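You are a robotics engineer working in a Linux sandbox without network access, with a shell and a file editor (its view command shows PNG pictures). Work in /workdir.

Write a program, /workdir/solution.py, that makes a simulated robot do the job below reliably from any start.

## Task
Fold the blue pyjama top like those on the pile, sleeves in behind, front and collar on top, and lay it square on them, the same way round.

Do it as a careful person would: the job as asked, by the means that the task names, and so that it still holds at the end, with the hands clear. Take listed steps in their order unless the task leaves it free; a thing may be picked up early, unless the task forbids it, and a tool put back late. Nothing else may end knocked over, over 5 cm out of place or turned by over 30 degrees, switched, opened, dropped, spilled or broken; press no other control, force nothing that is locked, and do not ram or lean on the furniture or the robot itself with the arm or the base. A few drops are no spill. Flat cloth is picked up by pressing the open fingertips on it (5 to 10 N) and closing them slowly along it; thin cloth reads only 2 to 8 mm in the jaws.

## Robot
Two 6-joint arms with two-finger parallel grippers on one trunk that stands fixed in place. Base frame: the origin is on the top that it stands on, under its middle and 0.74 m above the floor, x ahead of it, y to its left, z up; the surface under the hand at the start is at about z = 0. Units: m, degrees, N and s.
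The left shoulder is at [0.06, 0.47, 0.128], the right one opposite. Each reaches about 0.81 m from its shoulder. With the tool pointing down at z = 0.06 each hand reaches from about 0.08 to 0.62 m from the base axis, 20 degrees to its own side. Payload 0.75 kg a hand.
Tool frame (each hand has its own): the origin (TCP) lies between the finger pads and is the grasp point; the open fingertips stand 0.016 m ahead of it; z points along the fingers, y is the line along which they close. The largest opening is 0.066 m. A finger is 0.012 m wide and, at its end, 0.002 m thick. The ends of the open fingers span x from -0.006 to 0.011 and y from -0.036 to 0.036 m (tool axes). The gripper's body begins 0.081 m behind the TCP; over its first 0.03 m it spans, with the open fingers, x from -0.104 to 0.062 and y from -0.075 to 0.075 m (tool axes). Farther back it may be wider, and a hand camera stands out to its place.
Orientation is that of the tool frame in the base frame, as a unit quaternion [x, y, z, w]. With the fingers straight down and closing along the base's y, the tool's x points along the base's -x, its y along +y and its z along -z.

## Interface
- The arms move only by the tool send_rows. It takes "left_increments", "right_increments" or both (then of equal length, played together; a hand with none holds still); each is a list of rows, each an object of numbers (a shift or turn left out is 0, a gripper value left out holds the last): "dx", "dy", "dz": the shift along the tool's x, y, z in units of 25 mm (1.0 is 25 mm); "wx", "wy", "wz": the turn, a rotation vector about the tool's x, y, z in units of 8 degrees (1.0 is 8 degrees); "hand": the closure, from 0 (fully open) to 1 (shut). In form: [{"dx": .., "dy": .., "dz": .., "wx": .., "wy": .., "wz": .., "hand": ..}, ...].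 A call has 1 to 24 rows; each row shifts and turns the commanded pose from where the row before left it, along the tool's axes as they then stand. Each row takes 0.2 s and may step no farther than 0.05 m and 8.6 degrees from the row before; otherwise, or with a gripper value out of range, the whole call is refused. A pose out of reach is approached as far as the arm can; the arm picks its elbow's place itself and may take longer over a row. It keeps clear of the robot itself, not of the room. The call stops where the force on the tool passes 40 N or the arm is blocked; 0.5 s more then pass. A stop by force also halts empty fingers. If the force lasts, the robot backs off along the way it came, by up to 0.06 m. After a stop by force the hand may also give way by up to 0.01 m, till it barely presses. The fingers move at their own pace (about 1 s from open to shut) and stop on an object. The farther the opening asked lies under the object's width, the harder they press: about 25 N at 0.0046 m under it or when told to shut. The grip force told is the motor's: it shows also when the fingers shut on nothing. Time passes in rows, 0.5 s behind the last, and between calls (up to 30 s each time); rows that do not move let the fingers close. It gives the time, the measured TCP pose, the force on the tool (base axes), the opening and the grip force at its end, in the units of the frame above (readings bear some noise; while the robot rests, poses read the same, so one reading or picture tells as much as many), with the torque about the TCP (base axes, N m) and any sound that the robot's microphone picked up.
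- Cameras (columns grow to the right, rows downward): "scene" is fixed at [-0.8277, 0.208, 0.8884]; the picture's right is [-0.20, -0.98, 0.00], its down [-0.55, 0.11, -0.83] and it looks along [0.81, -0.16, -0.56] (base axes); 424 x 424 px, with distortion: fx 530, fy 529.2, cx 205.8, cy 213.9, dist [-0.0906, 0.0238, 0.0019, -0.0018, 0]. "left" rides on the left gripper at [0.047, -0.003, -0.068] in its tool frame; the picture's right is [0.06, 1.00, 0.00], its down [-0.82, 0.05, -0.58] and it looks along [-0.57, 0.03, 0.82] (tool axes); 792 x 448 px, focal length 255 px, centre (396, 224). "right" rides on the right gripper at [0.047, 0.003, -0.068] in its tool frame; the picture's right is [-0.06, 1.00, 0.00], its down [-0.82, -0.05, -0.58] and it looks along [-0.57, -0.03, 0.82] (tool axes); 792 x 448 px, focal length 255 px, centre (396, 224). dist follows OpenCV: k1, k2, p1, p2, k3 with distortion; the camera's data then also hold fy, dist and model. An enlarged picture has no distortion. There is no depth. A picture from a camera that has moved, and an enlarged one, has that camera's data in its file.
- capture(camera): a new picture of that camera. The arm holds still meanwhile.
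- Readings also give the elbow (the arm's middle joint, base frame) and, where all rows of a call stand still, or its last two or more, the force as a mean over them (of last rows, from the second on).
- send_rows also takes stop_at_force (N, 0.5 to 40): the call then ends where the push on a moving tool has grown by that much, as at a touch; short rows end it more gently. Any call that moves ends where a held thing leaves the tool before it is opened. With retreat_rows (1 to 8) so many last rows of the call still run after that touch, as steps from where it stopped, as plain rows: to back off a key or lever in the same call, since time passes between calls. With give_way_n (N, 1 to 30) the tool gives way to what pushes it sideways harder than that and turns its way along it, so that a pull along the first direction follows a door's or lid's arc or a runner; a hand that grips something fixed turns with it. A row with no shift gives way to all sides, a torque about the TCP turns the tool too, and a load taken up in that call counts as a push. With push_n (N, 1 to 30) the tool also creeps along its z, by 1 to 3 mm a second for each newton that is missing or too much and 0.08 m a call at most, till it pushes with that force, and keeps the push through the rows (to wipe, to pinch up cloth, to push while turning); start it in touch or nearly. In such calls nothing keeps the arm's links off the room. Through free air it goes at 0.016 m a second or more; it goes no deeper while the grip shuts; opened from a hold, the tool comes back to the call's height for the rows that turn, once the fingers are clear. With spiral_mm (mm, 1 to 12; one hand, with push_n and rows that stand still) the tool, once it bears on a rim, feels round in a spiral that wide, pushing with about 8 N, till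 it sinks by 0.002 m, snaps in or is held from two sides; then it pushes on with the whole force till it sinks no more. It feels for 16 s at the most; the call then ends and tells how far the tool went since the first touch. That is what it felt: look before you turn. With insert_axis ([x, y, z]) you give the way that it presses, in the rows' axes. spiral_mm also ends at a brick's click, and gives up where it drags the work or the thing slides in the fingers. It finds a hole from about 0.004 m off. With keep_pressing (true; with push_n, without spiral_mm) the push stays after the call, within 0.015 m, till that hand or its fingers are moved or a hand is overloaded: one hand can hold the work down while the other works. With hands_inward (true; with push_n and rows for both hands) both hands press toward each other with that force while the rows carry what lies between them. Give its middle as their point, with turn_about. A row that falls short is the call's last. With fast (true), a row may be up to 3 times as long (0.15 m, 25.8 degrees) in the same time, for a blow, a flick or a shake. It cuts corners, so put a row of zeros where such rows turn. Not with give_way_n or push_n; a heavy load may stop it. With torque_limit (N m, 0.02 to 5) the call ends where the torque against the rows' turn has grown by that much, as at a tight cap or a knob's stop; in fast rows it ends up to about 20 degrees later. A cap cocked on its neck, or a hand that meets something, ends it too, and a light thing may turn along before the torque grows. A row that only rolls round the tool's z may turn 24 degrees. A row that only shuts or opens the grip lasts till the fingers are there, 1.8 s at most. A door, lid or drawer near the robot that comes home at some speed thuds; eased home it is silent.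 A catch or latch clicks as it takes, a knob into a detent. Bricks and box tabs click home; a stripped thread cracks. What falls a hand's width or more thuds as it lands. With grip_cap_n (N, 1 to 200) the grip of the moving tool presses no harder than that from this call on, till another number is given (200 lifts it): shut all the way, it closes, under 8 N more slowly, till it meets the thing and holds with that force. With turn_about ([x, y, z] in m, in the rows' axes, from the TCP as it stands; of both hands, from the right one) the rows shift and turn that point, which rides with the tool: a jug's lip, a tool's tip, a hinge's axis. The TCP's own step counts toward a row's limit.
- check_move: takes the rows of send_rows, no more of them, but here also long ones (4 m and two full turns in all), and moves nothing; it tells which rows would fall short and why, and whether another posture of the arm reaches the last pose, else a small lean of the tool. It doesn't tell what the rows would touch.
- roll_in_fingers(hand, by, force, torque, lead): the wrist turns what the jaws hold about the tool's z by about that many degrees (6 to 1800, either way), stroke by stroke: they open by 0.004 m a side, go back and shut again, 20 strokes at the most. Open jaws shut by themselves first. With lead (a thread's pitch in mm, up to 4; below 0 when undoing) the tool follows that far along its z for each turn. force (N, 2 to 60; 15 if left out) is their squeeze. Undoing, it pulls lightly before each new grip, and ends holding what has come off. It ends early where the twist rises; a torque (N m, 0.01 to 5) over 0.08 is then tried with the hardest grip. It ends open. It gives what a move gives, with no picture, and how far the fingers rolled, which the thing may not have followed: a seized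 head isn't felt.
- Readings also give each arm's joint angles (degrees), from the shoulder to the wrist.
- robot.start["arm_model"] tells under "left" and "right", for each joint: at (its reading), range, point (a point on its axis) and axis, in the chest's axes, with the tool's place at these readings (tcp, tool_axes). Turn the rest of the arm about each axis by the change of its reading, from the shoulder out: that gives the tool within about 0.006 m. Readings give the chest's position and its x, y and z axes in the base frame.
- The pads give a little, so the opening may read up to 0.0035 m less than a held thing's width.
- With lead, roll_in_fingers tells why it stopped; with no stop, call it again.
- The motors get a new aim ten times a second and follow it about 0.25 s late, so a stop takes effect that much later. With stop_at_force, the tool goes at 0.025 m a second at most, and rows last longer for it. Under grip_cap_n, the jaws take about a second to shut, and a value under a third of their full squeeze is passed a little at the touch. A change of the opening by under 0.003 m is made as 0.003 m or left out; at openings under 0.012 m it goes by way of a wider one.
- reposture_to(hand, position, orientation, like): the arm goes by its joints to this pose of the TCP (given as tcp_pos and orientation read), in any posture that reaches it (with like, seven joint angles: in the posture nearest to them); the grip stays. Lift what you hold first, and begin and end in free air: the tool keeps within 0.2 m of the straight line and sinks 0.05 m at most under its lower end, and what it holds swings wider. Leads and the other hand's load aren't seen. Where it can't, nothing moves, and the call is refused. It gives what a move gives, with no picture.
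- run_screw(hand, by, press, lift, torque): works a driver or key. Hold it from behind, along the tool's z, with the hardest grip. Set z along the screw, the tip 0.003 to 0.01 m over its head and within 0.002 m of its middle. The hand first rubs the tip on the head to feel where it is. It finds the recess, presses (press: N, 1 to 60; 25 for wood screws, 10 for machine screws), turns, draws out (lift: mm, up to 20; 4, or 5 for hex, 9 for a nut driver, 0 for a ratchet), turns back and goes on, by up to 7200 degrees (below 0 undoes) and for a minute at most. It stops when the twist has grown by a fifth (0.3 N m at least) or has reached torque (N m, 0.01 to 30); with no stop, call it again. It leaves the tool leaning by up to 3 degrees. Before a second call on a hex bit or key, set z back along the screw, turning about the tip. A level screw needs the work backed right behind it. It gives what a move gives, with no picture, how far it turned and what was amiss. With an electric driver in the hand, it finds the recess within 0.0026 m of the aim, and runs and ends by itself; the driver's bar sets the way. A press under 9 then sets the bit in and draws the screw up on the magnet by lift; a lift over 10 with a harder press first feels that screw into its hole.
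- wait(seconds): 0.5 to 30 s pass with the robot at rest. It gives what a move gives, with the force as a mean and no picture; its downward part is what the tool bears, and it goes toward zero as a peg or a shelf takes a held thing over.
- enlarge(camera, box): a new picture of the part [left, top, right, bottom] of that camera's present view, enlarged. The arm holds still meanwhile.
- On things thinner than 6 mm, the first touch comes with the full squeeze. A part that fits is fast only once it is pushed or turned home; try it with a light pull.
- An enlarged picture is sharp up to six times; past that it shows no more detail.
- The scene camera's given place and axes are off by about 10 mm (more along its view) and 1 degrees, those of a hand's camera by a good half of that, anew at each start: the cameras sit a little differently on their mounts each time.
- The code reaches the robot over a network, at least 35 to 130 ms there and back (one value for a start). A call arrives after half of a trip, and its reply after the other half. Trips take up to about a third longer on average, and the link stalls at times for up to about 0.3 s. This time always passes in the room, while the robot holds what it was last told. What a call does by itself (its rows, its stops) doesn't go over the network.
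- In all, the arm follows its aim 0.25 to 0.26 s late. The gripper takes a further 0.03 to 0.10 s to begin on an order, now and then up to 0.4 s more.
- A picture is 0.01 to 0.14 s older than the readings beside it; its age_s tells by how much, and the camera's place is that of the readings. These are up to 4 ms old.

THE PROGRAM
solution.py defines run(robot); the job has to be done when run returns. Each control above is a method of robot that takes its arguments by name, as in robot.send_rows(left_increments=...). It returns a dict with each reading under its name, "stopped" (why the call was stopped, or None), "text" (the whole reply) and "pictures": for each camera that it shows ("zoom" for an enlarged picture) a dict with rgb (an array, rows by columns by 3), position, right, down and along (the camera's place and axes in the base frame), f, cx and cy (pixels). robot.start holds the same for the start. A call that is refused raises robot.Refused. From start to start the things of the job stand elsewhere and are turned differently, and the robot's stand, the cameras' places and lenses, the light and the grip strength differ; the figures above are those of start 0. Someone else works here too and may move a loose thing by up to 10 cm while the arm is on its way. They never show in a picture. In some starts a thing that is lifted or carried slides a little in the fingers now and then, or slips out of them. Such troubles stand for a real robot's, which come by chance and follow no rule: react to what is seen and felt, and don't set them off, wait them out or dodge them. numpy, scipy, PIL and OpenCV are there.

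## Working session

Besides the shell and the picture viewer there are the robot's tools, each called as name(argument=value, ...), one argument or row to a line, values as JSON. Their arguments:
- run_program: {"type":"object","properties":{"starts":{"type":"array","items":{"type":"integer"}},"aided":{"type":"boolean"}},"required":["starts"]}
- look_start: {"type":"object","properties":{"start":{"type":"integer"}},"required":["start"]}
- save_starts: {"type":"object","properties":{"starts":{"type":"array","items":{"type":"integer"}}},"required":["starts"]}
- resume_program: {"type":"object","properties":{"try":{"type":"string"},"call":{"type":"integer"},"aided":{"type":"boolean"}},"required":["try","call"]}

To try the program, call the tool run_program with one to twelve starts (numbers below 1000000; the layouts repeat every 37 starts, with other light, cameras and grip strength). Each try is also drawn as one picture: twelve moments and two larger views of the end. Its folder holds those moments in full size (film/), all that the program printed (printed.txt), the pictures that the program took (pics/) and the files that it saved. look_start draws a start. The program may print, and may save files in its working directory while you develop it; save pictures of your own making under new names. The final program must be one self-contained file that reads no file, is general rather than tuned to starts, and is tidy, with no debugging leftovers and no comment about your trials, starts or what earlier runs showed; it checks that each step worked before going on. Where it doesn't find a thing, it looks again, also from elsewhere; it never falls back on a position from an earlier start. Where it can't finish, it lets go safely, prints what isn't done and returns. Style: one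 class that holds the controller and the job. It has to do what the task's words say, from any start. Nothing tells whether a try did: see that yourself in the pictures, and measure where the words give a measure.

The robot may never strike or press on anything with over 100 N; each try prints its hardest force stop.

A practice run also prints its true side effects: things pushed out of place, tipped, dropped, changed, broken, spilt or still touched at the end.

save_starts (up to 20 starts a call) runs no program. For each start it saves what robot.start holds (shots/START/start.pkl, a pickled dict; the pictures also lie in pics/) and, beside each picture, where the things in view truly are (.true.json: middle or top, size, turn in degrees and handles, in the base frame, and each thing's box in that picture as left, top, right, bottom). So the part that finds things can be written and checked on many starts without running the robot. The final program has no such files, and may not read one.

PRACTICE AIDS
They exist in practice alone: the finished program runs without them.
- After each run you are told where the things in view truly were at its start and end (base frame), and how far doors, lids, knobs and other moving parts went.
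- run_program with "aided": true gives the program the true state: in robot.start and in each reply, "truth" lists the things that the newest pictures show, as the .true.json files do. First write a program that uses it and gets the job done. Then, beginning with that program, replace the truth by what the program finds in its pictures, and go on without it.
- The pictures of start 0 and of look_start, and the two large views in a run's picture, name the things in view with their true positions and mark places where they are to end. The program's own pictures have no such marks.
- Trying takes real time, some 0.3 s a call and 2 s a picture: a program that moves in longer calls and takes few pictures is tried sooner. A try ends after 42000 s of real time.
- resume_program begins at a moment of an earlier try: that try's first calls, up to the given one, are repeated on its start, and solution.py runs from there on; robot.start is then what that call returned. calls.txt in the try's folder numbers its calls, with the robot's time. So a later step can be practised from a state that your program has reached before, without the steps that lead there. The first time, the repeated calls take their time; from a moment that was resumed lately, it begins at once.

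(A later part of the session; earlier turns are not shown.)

View /workdir/runs/041_start1058/film.png

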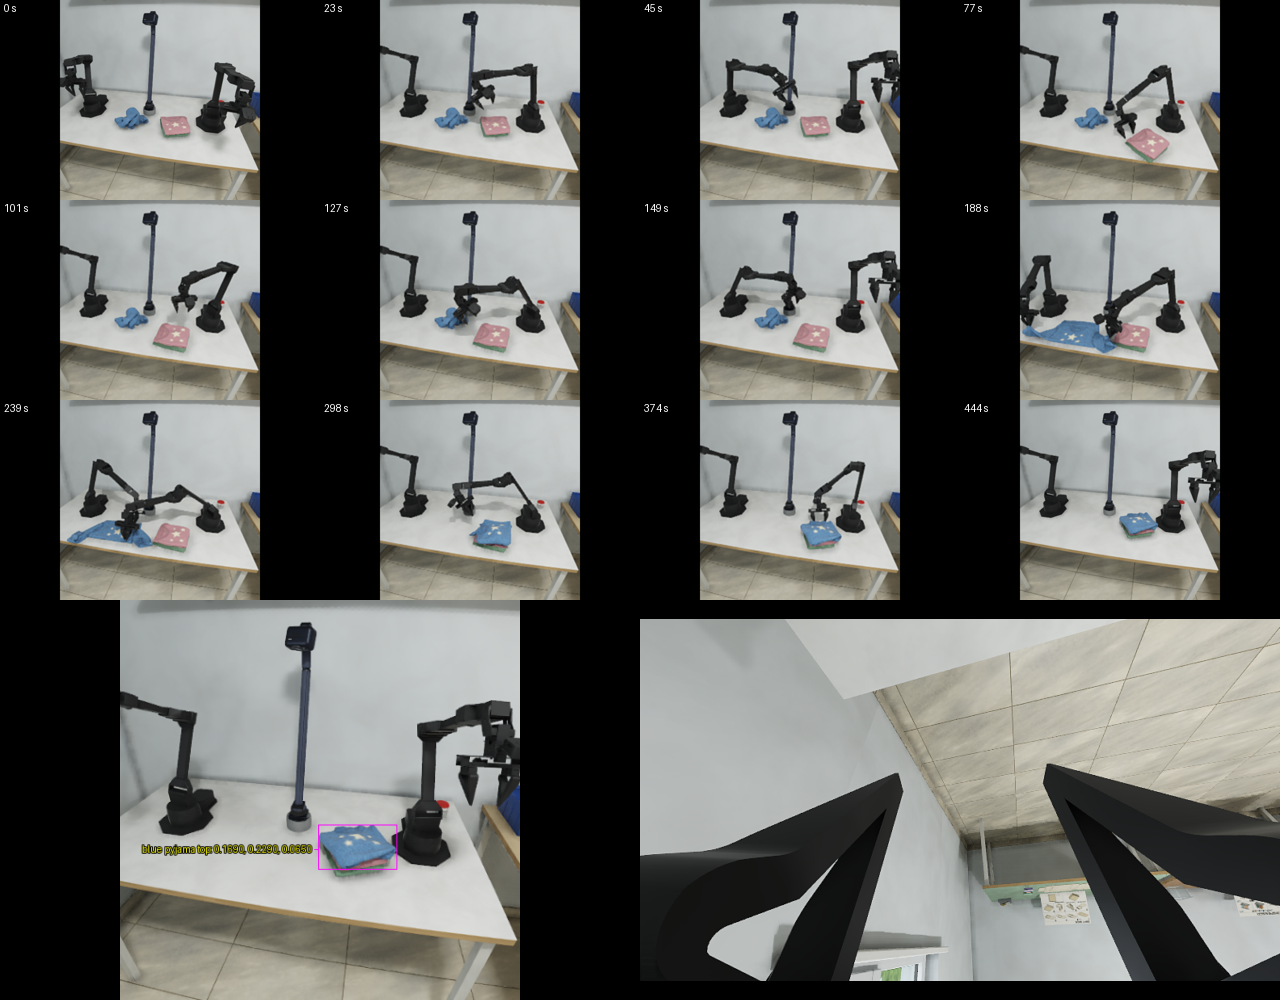

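```bash
cd /workdir && for s in 1043 1065 1071 1041 1048 1038 1058 1060; do echo $s $(( s % 37 )) $(tail -1 runs/041_start$s/calls.txt); done; for d in runs/02[2-8]*; do grep -H "SLID\|^BACK" $d/log.txt | cut -c1-200; done | tail -80
```

```text
1043 7 279 359.2 s send_rows
1065 29 291 390.8 s send_rows
1071 35 249 313.8 s send_rows
1041 5 293 392.9 s send_rows
1048 12 334 409.8 s send_rows
1038 2 324 420.4 s send_rows
1058 22 353 443.6 s send_rows
1060 24 345 443.9 s send_rows
runs/022_start225/log.txt:SLID True goal [   0.227   -0.294 -102.692] seen [   0.208   -0.292 -102.17 ] true [  0.222  -0.292 -99.   ]
runs/022_start225/log.txt:BACK True
runs/022_start226/log.txt:SLID True goal [  0.26    0.205 180.   ] seen [  0.256   0.202 178.694] true [   0.254    0.209 -174.   ]
runs/022_start226/log.txt:SLID True goal [ 0.13   0.216 82.787] seen [   0.14     0.212 -271.227] true [ 0.137  0.197 86.   ]
runs/022_start226/log.txt:BACK True
runs/022_start227/log.txt:SLID True goal [  0.258   0.205 180.   ] seen [  0.244   0.2   184.33 ] true [   0.239    0.19  -174.   ]
runs/022_start227/log.txt:SLID True goal [ 0.199  0.208 73.442] seen [   0.212    0.204 -290.311] true [ 0.194  0.198 70.   ]
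runs/022_start227/log.txt:BACK True
runs/022_start231/log.txt:SLID True goal [  0.26    0.205 180.   ] seen [  0.272   0.202 177.885] true [   0.266    0.195 -180.   ]
runs/022_start231/log.txt:SLID True goal [  0.199   0.239 112.057] seen [   0.206    0.24  -246.023] true [  0.21    0.234 111.   ]
runs/022_start231/log.txt:BACK True
runs/022_start232/log.txt:SLID True goal [ 0.26  -0.205  0.   ] seen [ 0.26  -0.218 -2.123] true [ 0.27  -0.214  2.   ]
runs/022_start232/log.txt:SLID False goal [  0.197  -0.266 -61.525] seen [  0.218  -0.296 -59.452] true [  0.22   -0.292 -62.   ]
runs/022_start232/log.txt:BACK False
runs/022_start233/log.txt:SLID True goal [  0.26    0.205 180.   ] seen [  0.252   0.206 173.7  ] true [  0.245   0.207 177.   ]
runs/022_start233/log.txt:SLID True goal [ 0.299  0.445 77.132] seen [ 0.306  0.45  83.057] true [ 0.3   0.45 79.  ]
runs/022_start233/log.txt:BACK True
runs/022_start235/log.txt:SLID True goal [  0.26    0.205 180.   ] seen [  0.252   0.206 174.347] true [  0.241   0.207 178.   ]
runs/022_start235/log.txt:SLID True goal [  0.333   0.516 110.344] seen [  0.332   0.518 115.35 ] true [  0.314   0.512 118.   ]
runs/022_start235/log.txt:BACK True
runs/022_start238/log.txt:SLID True goal [ 0.26  -0.205  0.   ] seen [ 0.256 -0.194 -1.421] true [ 0.262 -0.196 -1.   ]
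runs/022_start238/log.txt:SLID True goal [  0.232  -0.289 -91.659] seen [  0.228  -0.29  -87.847] true [  0.236  -0.281 -89.   ]
runs/022_start238/log.txt:BACK True
runs/022_start245/log.txt:SLID True goal [ 0.26  -0.205  0.   ] seen [ 0.27  -0.202  4.221] true [ 0.279 -0.203  9.   ]
runs/022_start245/log.txt:SLID True goal [  0.237  -0.259 -99.446] seen [  0.232  -0.264 -90.903] true [  0.251  -0.255 -87.   ]
runs/022_start245/log.txt:BACK True
runs/022_start247/log.txt:SLID True goal [  0.26    0.205 180.   ] seen [  0.268   0.22  179.466] true [   0.259    0.218 -179.   ]
runs/022_start247/log.txt:SLID True goal [ 0.334  0.393 58.528] seen [   0.328    0.402 -294.052] true [ 0.315  0.404 68.   ]
runs/022_start247/log.txt:BACK True
runs/022_start255/log.txt:SLID True goal [  0.24    0.205 180.   ] seen [  0.226   0.196 178.947] true [   0.229    0.201 -177.   ]
runs/022_start255/log.txt:SLID True goal [ 0.059  0.242 92.541] seen [   0.066    0.244 -257.587] true [  0.073   0.241 102.   ]
runs/022_start255/log.txt:BACK True
runs/024_start223/log.txt:SLID True goal [  0.26    0.205 180.   ] seen [  0.252   0.196 179.124] true [   0.252    0.204 -175.   ]
runs/024_start225/log.txt:SLID True goal [ 0.26  -0.205  0.   ] seen [ 0.258 -0.202  4.531] true [ 0.264 -0.206  6.   ]
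runs/024_start226/log.txt:SLID True goal [  0.26    0.205 180.   ] seen [  0.258   0.204 181.684] true [   0.256    0.2   -179.   ]
runs/024_start227/log.txt:SLID True goal [  0.258   0.205 180.   ] seen [  0.246   0.196 180.351] true [   0.24     0.186 -176.   ]
runs/024_start231/log.txt:SLID True goal [  0.26    0.205 180.   ] seen [  0.26    0.194 173.463] true [  0.256   0.19  175.   ]
runs/024_start232/log.txt:SLID True goal [ 0.26  -0.205  0.   ] seen [ 0.26  -0.22  -5.346] true [ 0.27  -0.219 -2.   ]
runs/024_start238/log.txt:SLID True goal [ 0.26  -0.205  0.   ] seen [ 0.254 -0.212  3.253] true [ 0.259 -0.212  3.   ]
runs/024_start255/log.txt:SLID True goal [  0.24    0.205 180.   ] seen [  0.238   0.198 182.504] true [   0.241    0.201 -175.   ]
runs/024_start260/log.txt:SLID True goal [  0.26    0.205 180.   ] seen [  0.258   0.212 174.935] true [  0.255   0.211 178.   ]
runs/024_start262/log.txt:SLID True goal [ 0.26  -0.205  0.   ] seen [ 0.256 -0.196  4.742] true [ 0.264 -0.202  7.   ]
runs/024_start263/log.txt:SLID True goal [  0.26    0.205 180.   ] seen [  0.26    0.218 177.871] true [   0.262    0.221 -177.   ]
runs/024_start264/log.txt:SLID True goal [  0.258   0.205 180.   ] seen [  0.246   0.192 184.327] true [   0.24     0.184 -174.   ]
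runs/025_start223/log.txt:SLID True goal [  0.26    0.205 180.   ] seen [  0.244   0.198 185.279] true [   0.246    0.193 -171.   ]
runs/025_start225/log.txt:SLID True goal [ 0.26  -0.205  0.   ] seen [ 0.26  -0.202  4.444] true [ 0.267 -0.205  7.   ]
runs/025_start226/log.txt:SLID True goal [  0.26    0.205 180.   ] seen [  0.256   0.206 170.083] true [  0.257   0.216 174.   ]
runs/025_start227/log.txt:SLID True goal [  0.258   0.205 180.   ] seen [  0.242   0.208 181.971] true [   0.235    0.199 -175.   ]
runs/025_start231/log.txt:SLID True goal [  0.26    0.205 180.   ] seen [  0.25    0.194 175.865] true [  0.246   0.192 176.   ]
runs/025_start232/log.txt:SLID True goal [ 0.26  -0.205  0.   ] seen [ 0.26  -0.218 -2.129] true [ 0.269 -0.214  2.   ]
runs/025_start238/log.txt:SLID True goal [ 0.26  -0.205  0.   ] seen [ 0.26  -0.212  3.245] true [ 0.265 -0.213  4.   ]
runs/025_start240/log.txt:SLID True goal [ 0.26  -0.205  0.   ] seen [ 0.258 -0.198 -1.918] true [ 0.269 -0.205  1.   ]
runs/025_start246/log.txt:SLID True goal [ 0.26  -0.205  0.   ] seen [ 0.252 -0.206  1.746] true [ 0.255 -0.206  3.   ]
runs/025_start255/log.txt:SLID True goal [  0.24    0.205 180.   ] seen [  0.23    0.198 181.55 ] true [   0.234    0.201 -176.   ]
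runs/025_start263/log.txt:SLID True goal [  0.26    0.205 180.   ] seen [  0.26   0.19 177.21] true [   0.262    0.196 -177.   ]
runs/025_start269/log.txt:SLID True goal [ 0.26  -0.205  0.   ] seen [ 0.262 -0.216 -3.837] true [ 0.272 -0.213  1.   ]
runs/027_start223/log.txt:SLID True goal [  0.26    0.205 180.   ] seen [  0.262   0.218 182.724] true [   0.261    0.213 -175.   ]
runs/027_start225/log.txt:SLID True goal [ 0.26  -0.205  0.   ] seen [ 0.26  -0.188  4.46 ] true [ 0.266 -0.191  7.   ]
runs/027_start226/log.txt:SLID True goal [  0.26    0.205 180.   ] seen [  0.26    0.198 174.063] true [  0.261   0.204 180.   ]
runs/027_start227/log.txt:SLID True goal [  0.258   0.205 180.   ] seen [  0.242   0.196 182.393] true [   0.236    0.185 -176.   ]
runs/027_start231/log.txt:SLID True goal [  0.26    0.205 180.   ] seen [  0.262   0.202 169.874] true [  0.257   0.197 172.   ]
runs/027_start232/log.txt:SLID True goal [ 0.26  -0.205  0.   ] seen [ 0.262 -0.226 -1.389] true [ 0.271 -0.225  3.   ]
runs/027_start238/log.txt:SLID True goal [ 0.26  -0.205  0.   ] seen [ 0.256 -0.204 -0.706] true [ 0.262 -0.205  1.   ]
runs/027_start240/log.txt:SLID True goal [ 0.26  -0.205  0.   ] seen [ 0.246 -0.196 -2.   ] true [ 0.258 -0.203  1.   ]
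runs/027_start246/log.txt:SLID True goal [ 0.26  -0.205  0.   ] seen [ 0.256 -0.208  3.136] true [ 0.26  -0.209  3.   ]
runs/027_start255/log.txt:SLID True goal [  0.24    0.205 180.   ] seen [  0.226   0.186 182.35 ] true [   0.229    0.188 -175.   ]
runs/027_start263/log.txt:SLID True goal [  0.26    0.205 180.   ] seen [  0.256   0.186 179.162] true [   0.258    0.189 -177.   ]
runs/027_start269/log.txt:SLID True goal [ 0.26  -0.205  0.   ] seen [ 0.256 -0.212 -4.609] true [ 0.263 -0.208  0.   ]
runs/028_start223/log.txt:SLID True goal [  0.257   0.205 180.   ] seen [  0.248   0.194 183.043] true [   0.248    0.196 -175.   ]
runs/028_start225/log.txt:SLID True goal [ 0.273 -0.205  0.   ] seen [ 0.268 -0.196  4.59 ] true [ 0.276 -0.2    6.   ]
runs/028_start228/log.txt:SLID True goal [ 0.273 -0.205  0.   ] seen [ 0.268 -0.204  1.564] true [ 0.272 -0.208  2.   ]
runs/028_start231/log.txt:SLID True goal [  0.257   0.205 180.   ] seen [  0.248   0.204 178.997] true [   0.243    0.2   -179.   ]
runs/028_start232/log.txt:SLID True goal [ 0.273 -0.205  0.   ] seen [ 0.272 -0.212 -0.849] true [ 0.283 -0.211  4.   ]
runs/028_start238/log.txt:SLID True goal [ 0.273 -0.205  0.   ] seen [ 0.278 -0.206  1.557] true [ 0.278 -0.202  3.   ]
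runs/028_start240/log.txt:SLID True goal [ 0.273 -0.205  0.   ] seen [ 0.254 -0.196 -1.982] true [ 0.264 -0.203  1.   ]
runs/028_start241/log.txt:SLID True goal [ 0.273 -0.205  0.   ] seen [ 0.272 -0.204  1.497] true [ 0.281 -0.204  7.   ]
runs/028_start246/log.txt:SLID True goal [ 0.273 -0.205  0.   ] seen [ 0.276 -0.196 -2.055] true [ 0.28  -0.196  2.   ]
runs/028_start255/log.txt:SLID True goal [  0.24    0.205 180.   ] seen [  0.224   0.198 184.36 ] true [   0.226    0.196 -173.   ]
runs/028_start256/log.txt:SLID True goal [ 0.273 -0.205  0.   ] seen [ 0.278 -0.208  1.996] true [ 0.284 -0.208  4.   ]
runs/028_start257/log.txt:SLID True goal [ 0.273 -0.205  0.   ] seen [ 0.258 -0.198 -2.417] true [ 0.265 -0.199  1.   ]grep: runs/026_start226/log.txt: No such file or directory
grep: runs/026_start231/log.txt: No such file or directory
grep: runs/026_start232/log.txt: No such file or directory
grep: runs/026_start269/log.txt: No such file or directory
```

```bash
cd /workdir && cat tools/fake.py; cat tools/t12.py | head -60; ls shots | head -50; cat runs/041_start1060/pics/000_left.json
```

```text
"""Kinematics-only stand-in, to catch reach errors and typos before a real try."""
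import sys, pickle, json, glob, os, importlib, numpy as np
sys.path.insert(0, '/workdir/tools')
import sol
from scipy.spatial.transform import Rotation
class Fake:
    class Refused(Exception): pass
    def __init__(s, k):
        s.start = pickle.load(open(f'/workdir/shots/{k}/start.pkl', 'rb')); T = {}
        for f in glob.glob(f'/workdir/shots/{k}/pics/*.true.json'):
            for t in json.load(open(f))['things']: T[t['name']] = t
        s.start['truth'] = list(T.values()); s.st = dict(s.start); s.st['text'] = ''; s.st['stopped'] = None; s.st['t'] = 0
        s.p = {h: (np.array(s.st[h + '_tcp_pos']), Rotation.from_quat(s.st[h + '_orientation']).as_matrix()) for h in sol.SIDES}; s.warn = set()
    def send_rows(s, fast=False, **kw):
        n = max(len(kw.get(h + '_increments', [])) for h in sol.SIDES); assert 0 < n <= 24
        for i in range(n):
            for h in sol.SIDES:
                if h + '_increments' not in kw: continue
                r = kw[h + '_increments'][i]; p, R = s.p[h]
                d = np.array([r['dx'], r['dy'], r['dz']]) * .025; w = np.array([r['wx'], r['wy'], r['wz']]) * 8
                assert np.linalg.norm(d) <= .05 * (3 if fast else 1) and np.linalg.norm(w) <= 8.6 * (3 if fast else 1), (h, d, w)
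                s.p[h] = (p + R @ d, R @ Rotation.from_rotvec(w, degrees=True).as_matrix())
                q = sol.inverse(h, *s.p[h])
                if np.isnan(q).any() or (q < sol.JOINT_MIN - 8).any() or (q > sol.JOINT_MAX + 5).any(): s.warn.add(f'{h} limit t={s.st["t"]:.0f} {s.p[h][0].round(2)} {None if q is None else q.round()}')
                if 'hand' in r: s.st[h + '_finger_gap'] = max(0.004, .066 * (1 - r['hand']))
        s.st['t'] += .2 * n + .6
        for h in sol.SIDES:
            s.st[h + '_tcp_pos'] = s.p[h][0]; s.st[h + '_orientation'] = Rotation.from_matrix(s.p[h][1]).as_quat()
        return dict(s.st)
    def wait(s, seconds): s.st['t'] += seconds; return dict(s.st)
    def capture(s, camera): return dict(s.st, pictures=s.start['pictures'])
    def enlarge(s, camera, box): return dict(s.st, pictures=dict(zoom=s.start['pictures'][camera]))
"""Dry run of spread, align, fold and tuck for reach. env V verbose, VAR variant index"""
import sys,os,time; sys.path.insert(0,'/workdir/tools')
from fake import *; from tr import truth
import cv2; from sol import *
os.makedirs('/tmp/w',exist_ok=True); os.chdir('/tmp/w'); rnd=np.random.default_rng(int(os.environ.get('SEED',1)))
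if os.environ.get('VAR'): sol.__dict__.update(sol.VARS[int(os.environ['VAR'])])
for k in [int(a) for a in sys.argv[1:]] or range(37):
    r=Fake(k); f=sol.DevFolder(r); L=[]; sol.print=lambda *a,**k:L.append(' '.join(map(str,a))); T=truth(k); f.scene=f.both=f.keep=lambda *a:None; f.save=lambda *a:None; f.white={h:np.full(3,200,"f4") for h in SIDES}
    f.side=1 if T['pink']['centre'][1]>0 else -1; f.edge=min(.56,{5:.37,33:.362,22:.42,4:.416}.get(k,.5)) if f.side>0 else .56
    f.pile=np.r_[T['pink']['centre'][:2],T['pink']['yaw']]
    m=np.zeros(sol.MAP_SHAPE,'u1'); c=np.array(T['blue']['own_corners'])[:2,:2]; cv2.line(m,*[tuple(to_cell(p).astype(int).tolist()) for p in c],1,15); f.cloth=m>0
    f.travel({h:f.home(h) for h in sol.SIDES}); y=-.115*f.side; toward=-f.side*(-1 if os.environ.get('FLIP') else 1); stage='survey'; t0=time.time()
    try:
        for centre in (np.array([.3,-.08*f.side]),MAP[f.cloth].mean(0).clip([.2,-.2],[.3,.2]),np.array([.3,y])):
            for inner in SIDES: f.settle_at({h:f.overlook(h,centre+np.array([0,SIGN[h]*(.08 if h==inner else .31)])) for h in SIDES})
        stage='spread'
        f.spread(toward); f.pile=f.stand()+rnd.uniform(-1,1,3)*[.02,.02,10]; x=(0.25 if toward>0 else min(.41,f.edge-.0)); stage='align'
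        a=(0 if toward>0 else 180)+rnd.uniform(-5,5); top=dict(origin=np.array([x+rnd.uniform(-.02,.02),y-f.side*rnd.uniform(.035,.06)]),axes=rot(2,a)[:2,:2],length=.232,star=.06)
        f.travel({h:f.home(h) for h in sol.SIDES}); f.align(top); stage='fold'
        top['origin']=top['origin']+.032*top['axes'][:,0]; top["length"]=.2; top["star"]=.088
        f.travel({h:f.home(h) for h in sol.SIDES}); f.fold_onto_pile(top); stage='look'; h=SIDES[f.side<0]; o=f.overhead(h,at(f.pile,.07),.42)
        for sd in range(4):
            for pl in (-.07,.07):
                f.settle_at({h:o,OTHER[h]:f.aside(OTHER[h])})
                try: f.tuck(sd,pl,.125,.1,.058)
                except sol.GiveUp as e: L.append(f'!! tuck {sd} {pl}')
        if hasattr(sol,'pat'): sol.pat(f)
        stage='ok'
    except sol.GiveUp as e: stage+=repr(e)
    if os.environ.get("V"): print(*L,sep="\n")
    print(k,f.side,stage,f.pile,'t',round(r.st['t']),'cpu',round(time.time()-t0),[l for l in L if '!!' in l][:5],sorted(r.warn)[:1])
0
1
10
11
12
13
14
15
159
16
17
173
18
19
2
20
21
22
23
24
25
26
27
28
29
3
30
31
32
33
34
35
36
4
5
500
501
502
503
504
505
506
507
508
509
510
511
512
513
514
{"position": [0.2262, 0.3155, 0.4226], "right": [-0.0593, 0.9983, 0.0048], "down": [0.8201, 0.046, 0.5703], "along": [0.5692, 0.0377, -0.8214], "f": 255.3, "cx": 396.0, "cy": 224.0, "age_s": 0.034}
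```

save_starts(
  starts=[1060,1058,1047,1049,1057,1066,1043,1065,1071,1041,1048,1038],
)

```text
shots/1060: start.pkl, pics/000_scene.true.json, pics/000_right.true.json, pics/000_left.true.json
shots/1058: start.pkl, pics/000_scene.true.json, pics/000_right.true.json, pics/000_left.true.json
shots/1047: start.pkl, pics/000_scene.true.json, pics/000_right.true.json, pics/000_left.true.json
shots/1049: start.pkl, pics/000_scene.true.json, pics/000_right.true.json, pics/000_left.true.json
shots/1057: start.pkl, pics/000_scene.true.json, pics/000_right.true.json, pics/000_left.true.json
shots/1066: start.pkl, pics/000_scene.true.json, pics/000_right.true.json, pics/000_left.true.json
shots/1043: start.pkl, pics/000_scene.true.json, pics/000_right.true.json, pics/000_left.true.json
shots/1065: start.pkl, pics/000_scene.true.json, pics/000_right.true.json, pics/000_left.true.json
shots/1071: start.pkl, pics/000_scene.true.json, pics/000_right.true.json, pics/000_left.true.json
shots/1041: start.pkl, pics/000_scene.true.json, pics/000_right.true.json, pics/000_left.true.json
shots/1048: start.pkl, pics/000_scene.true.json, pics/000_right.true.json, pics/000_left.true.json
shots/1038: start.pkl, pics/000_scene.true.json, pics/000_right.true.json, pics/000_left.true.json
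```

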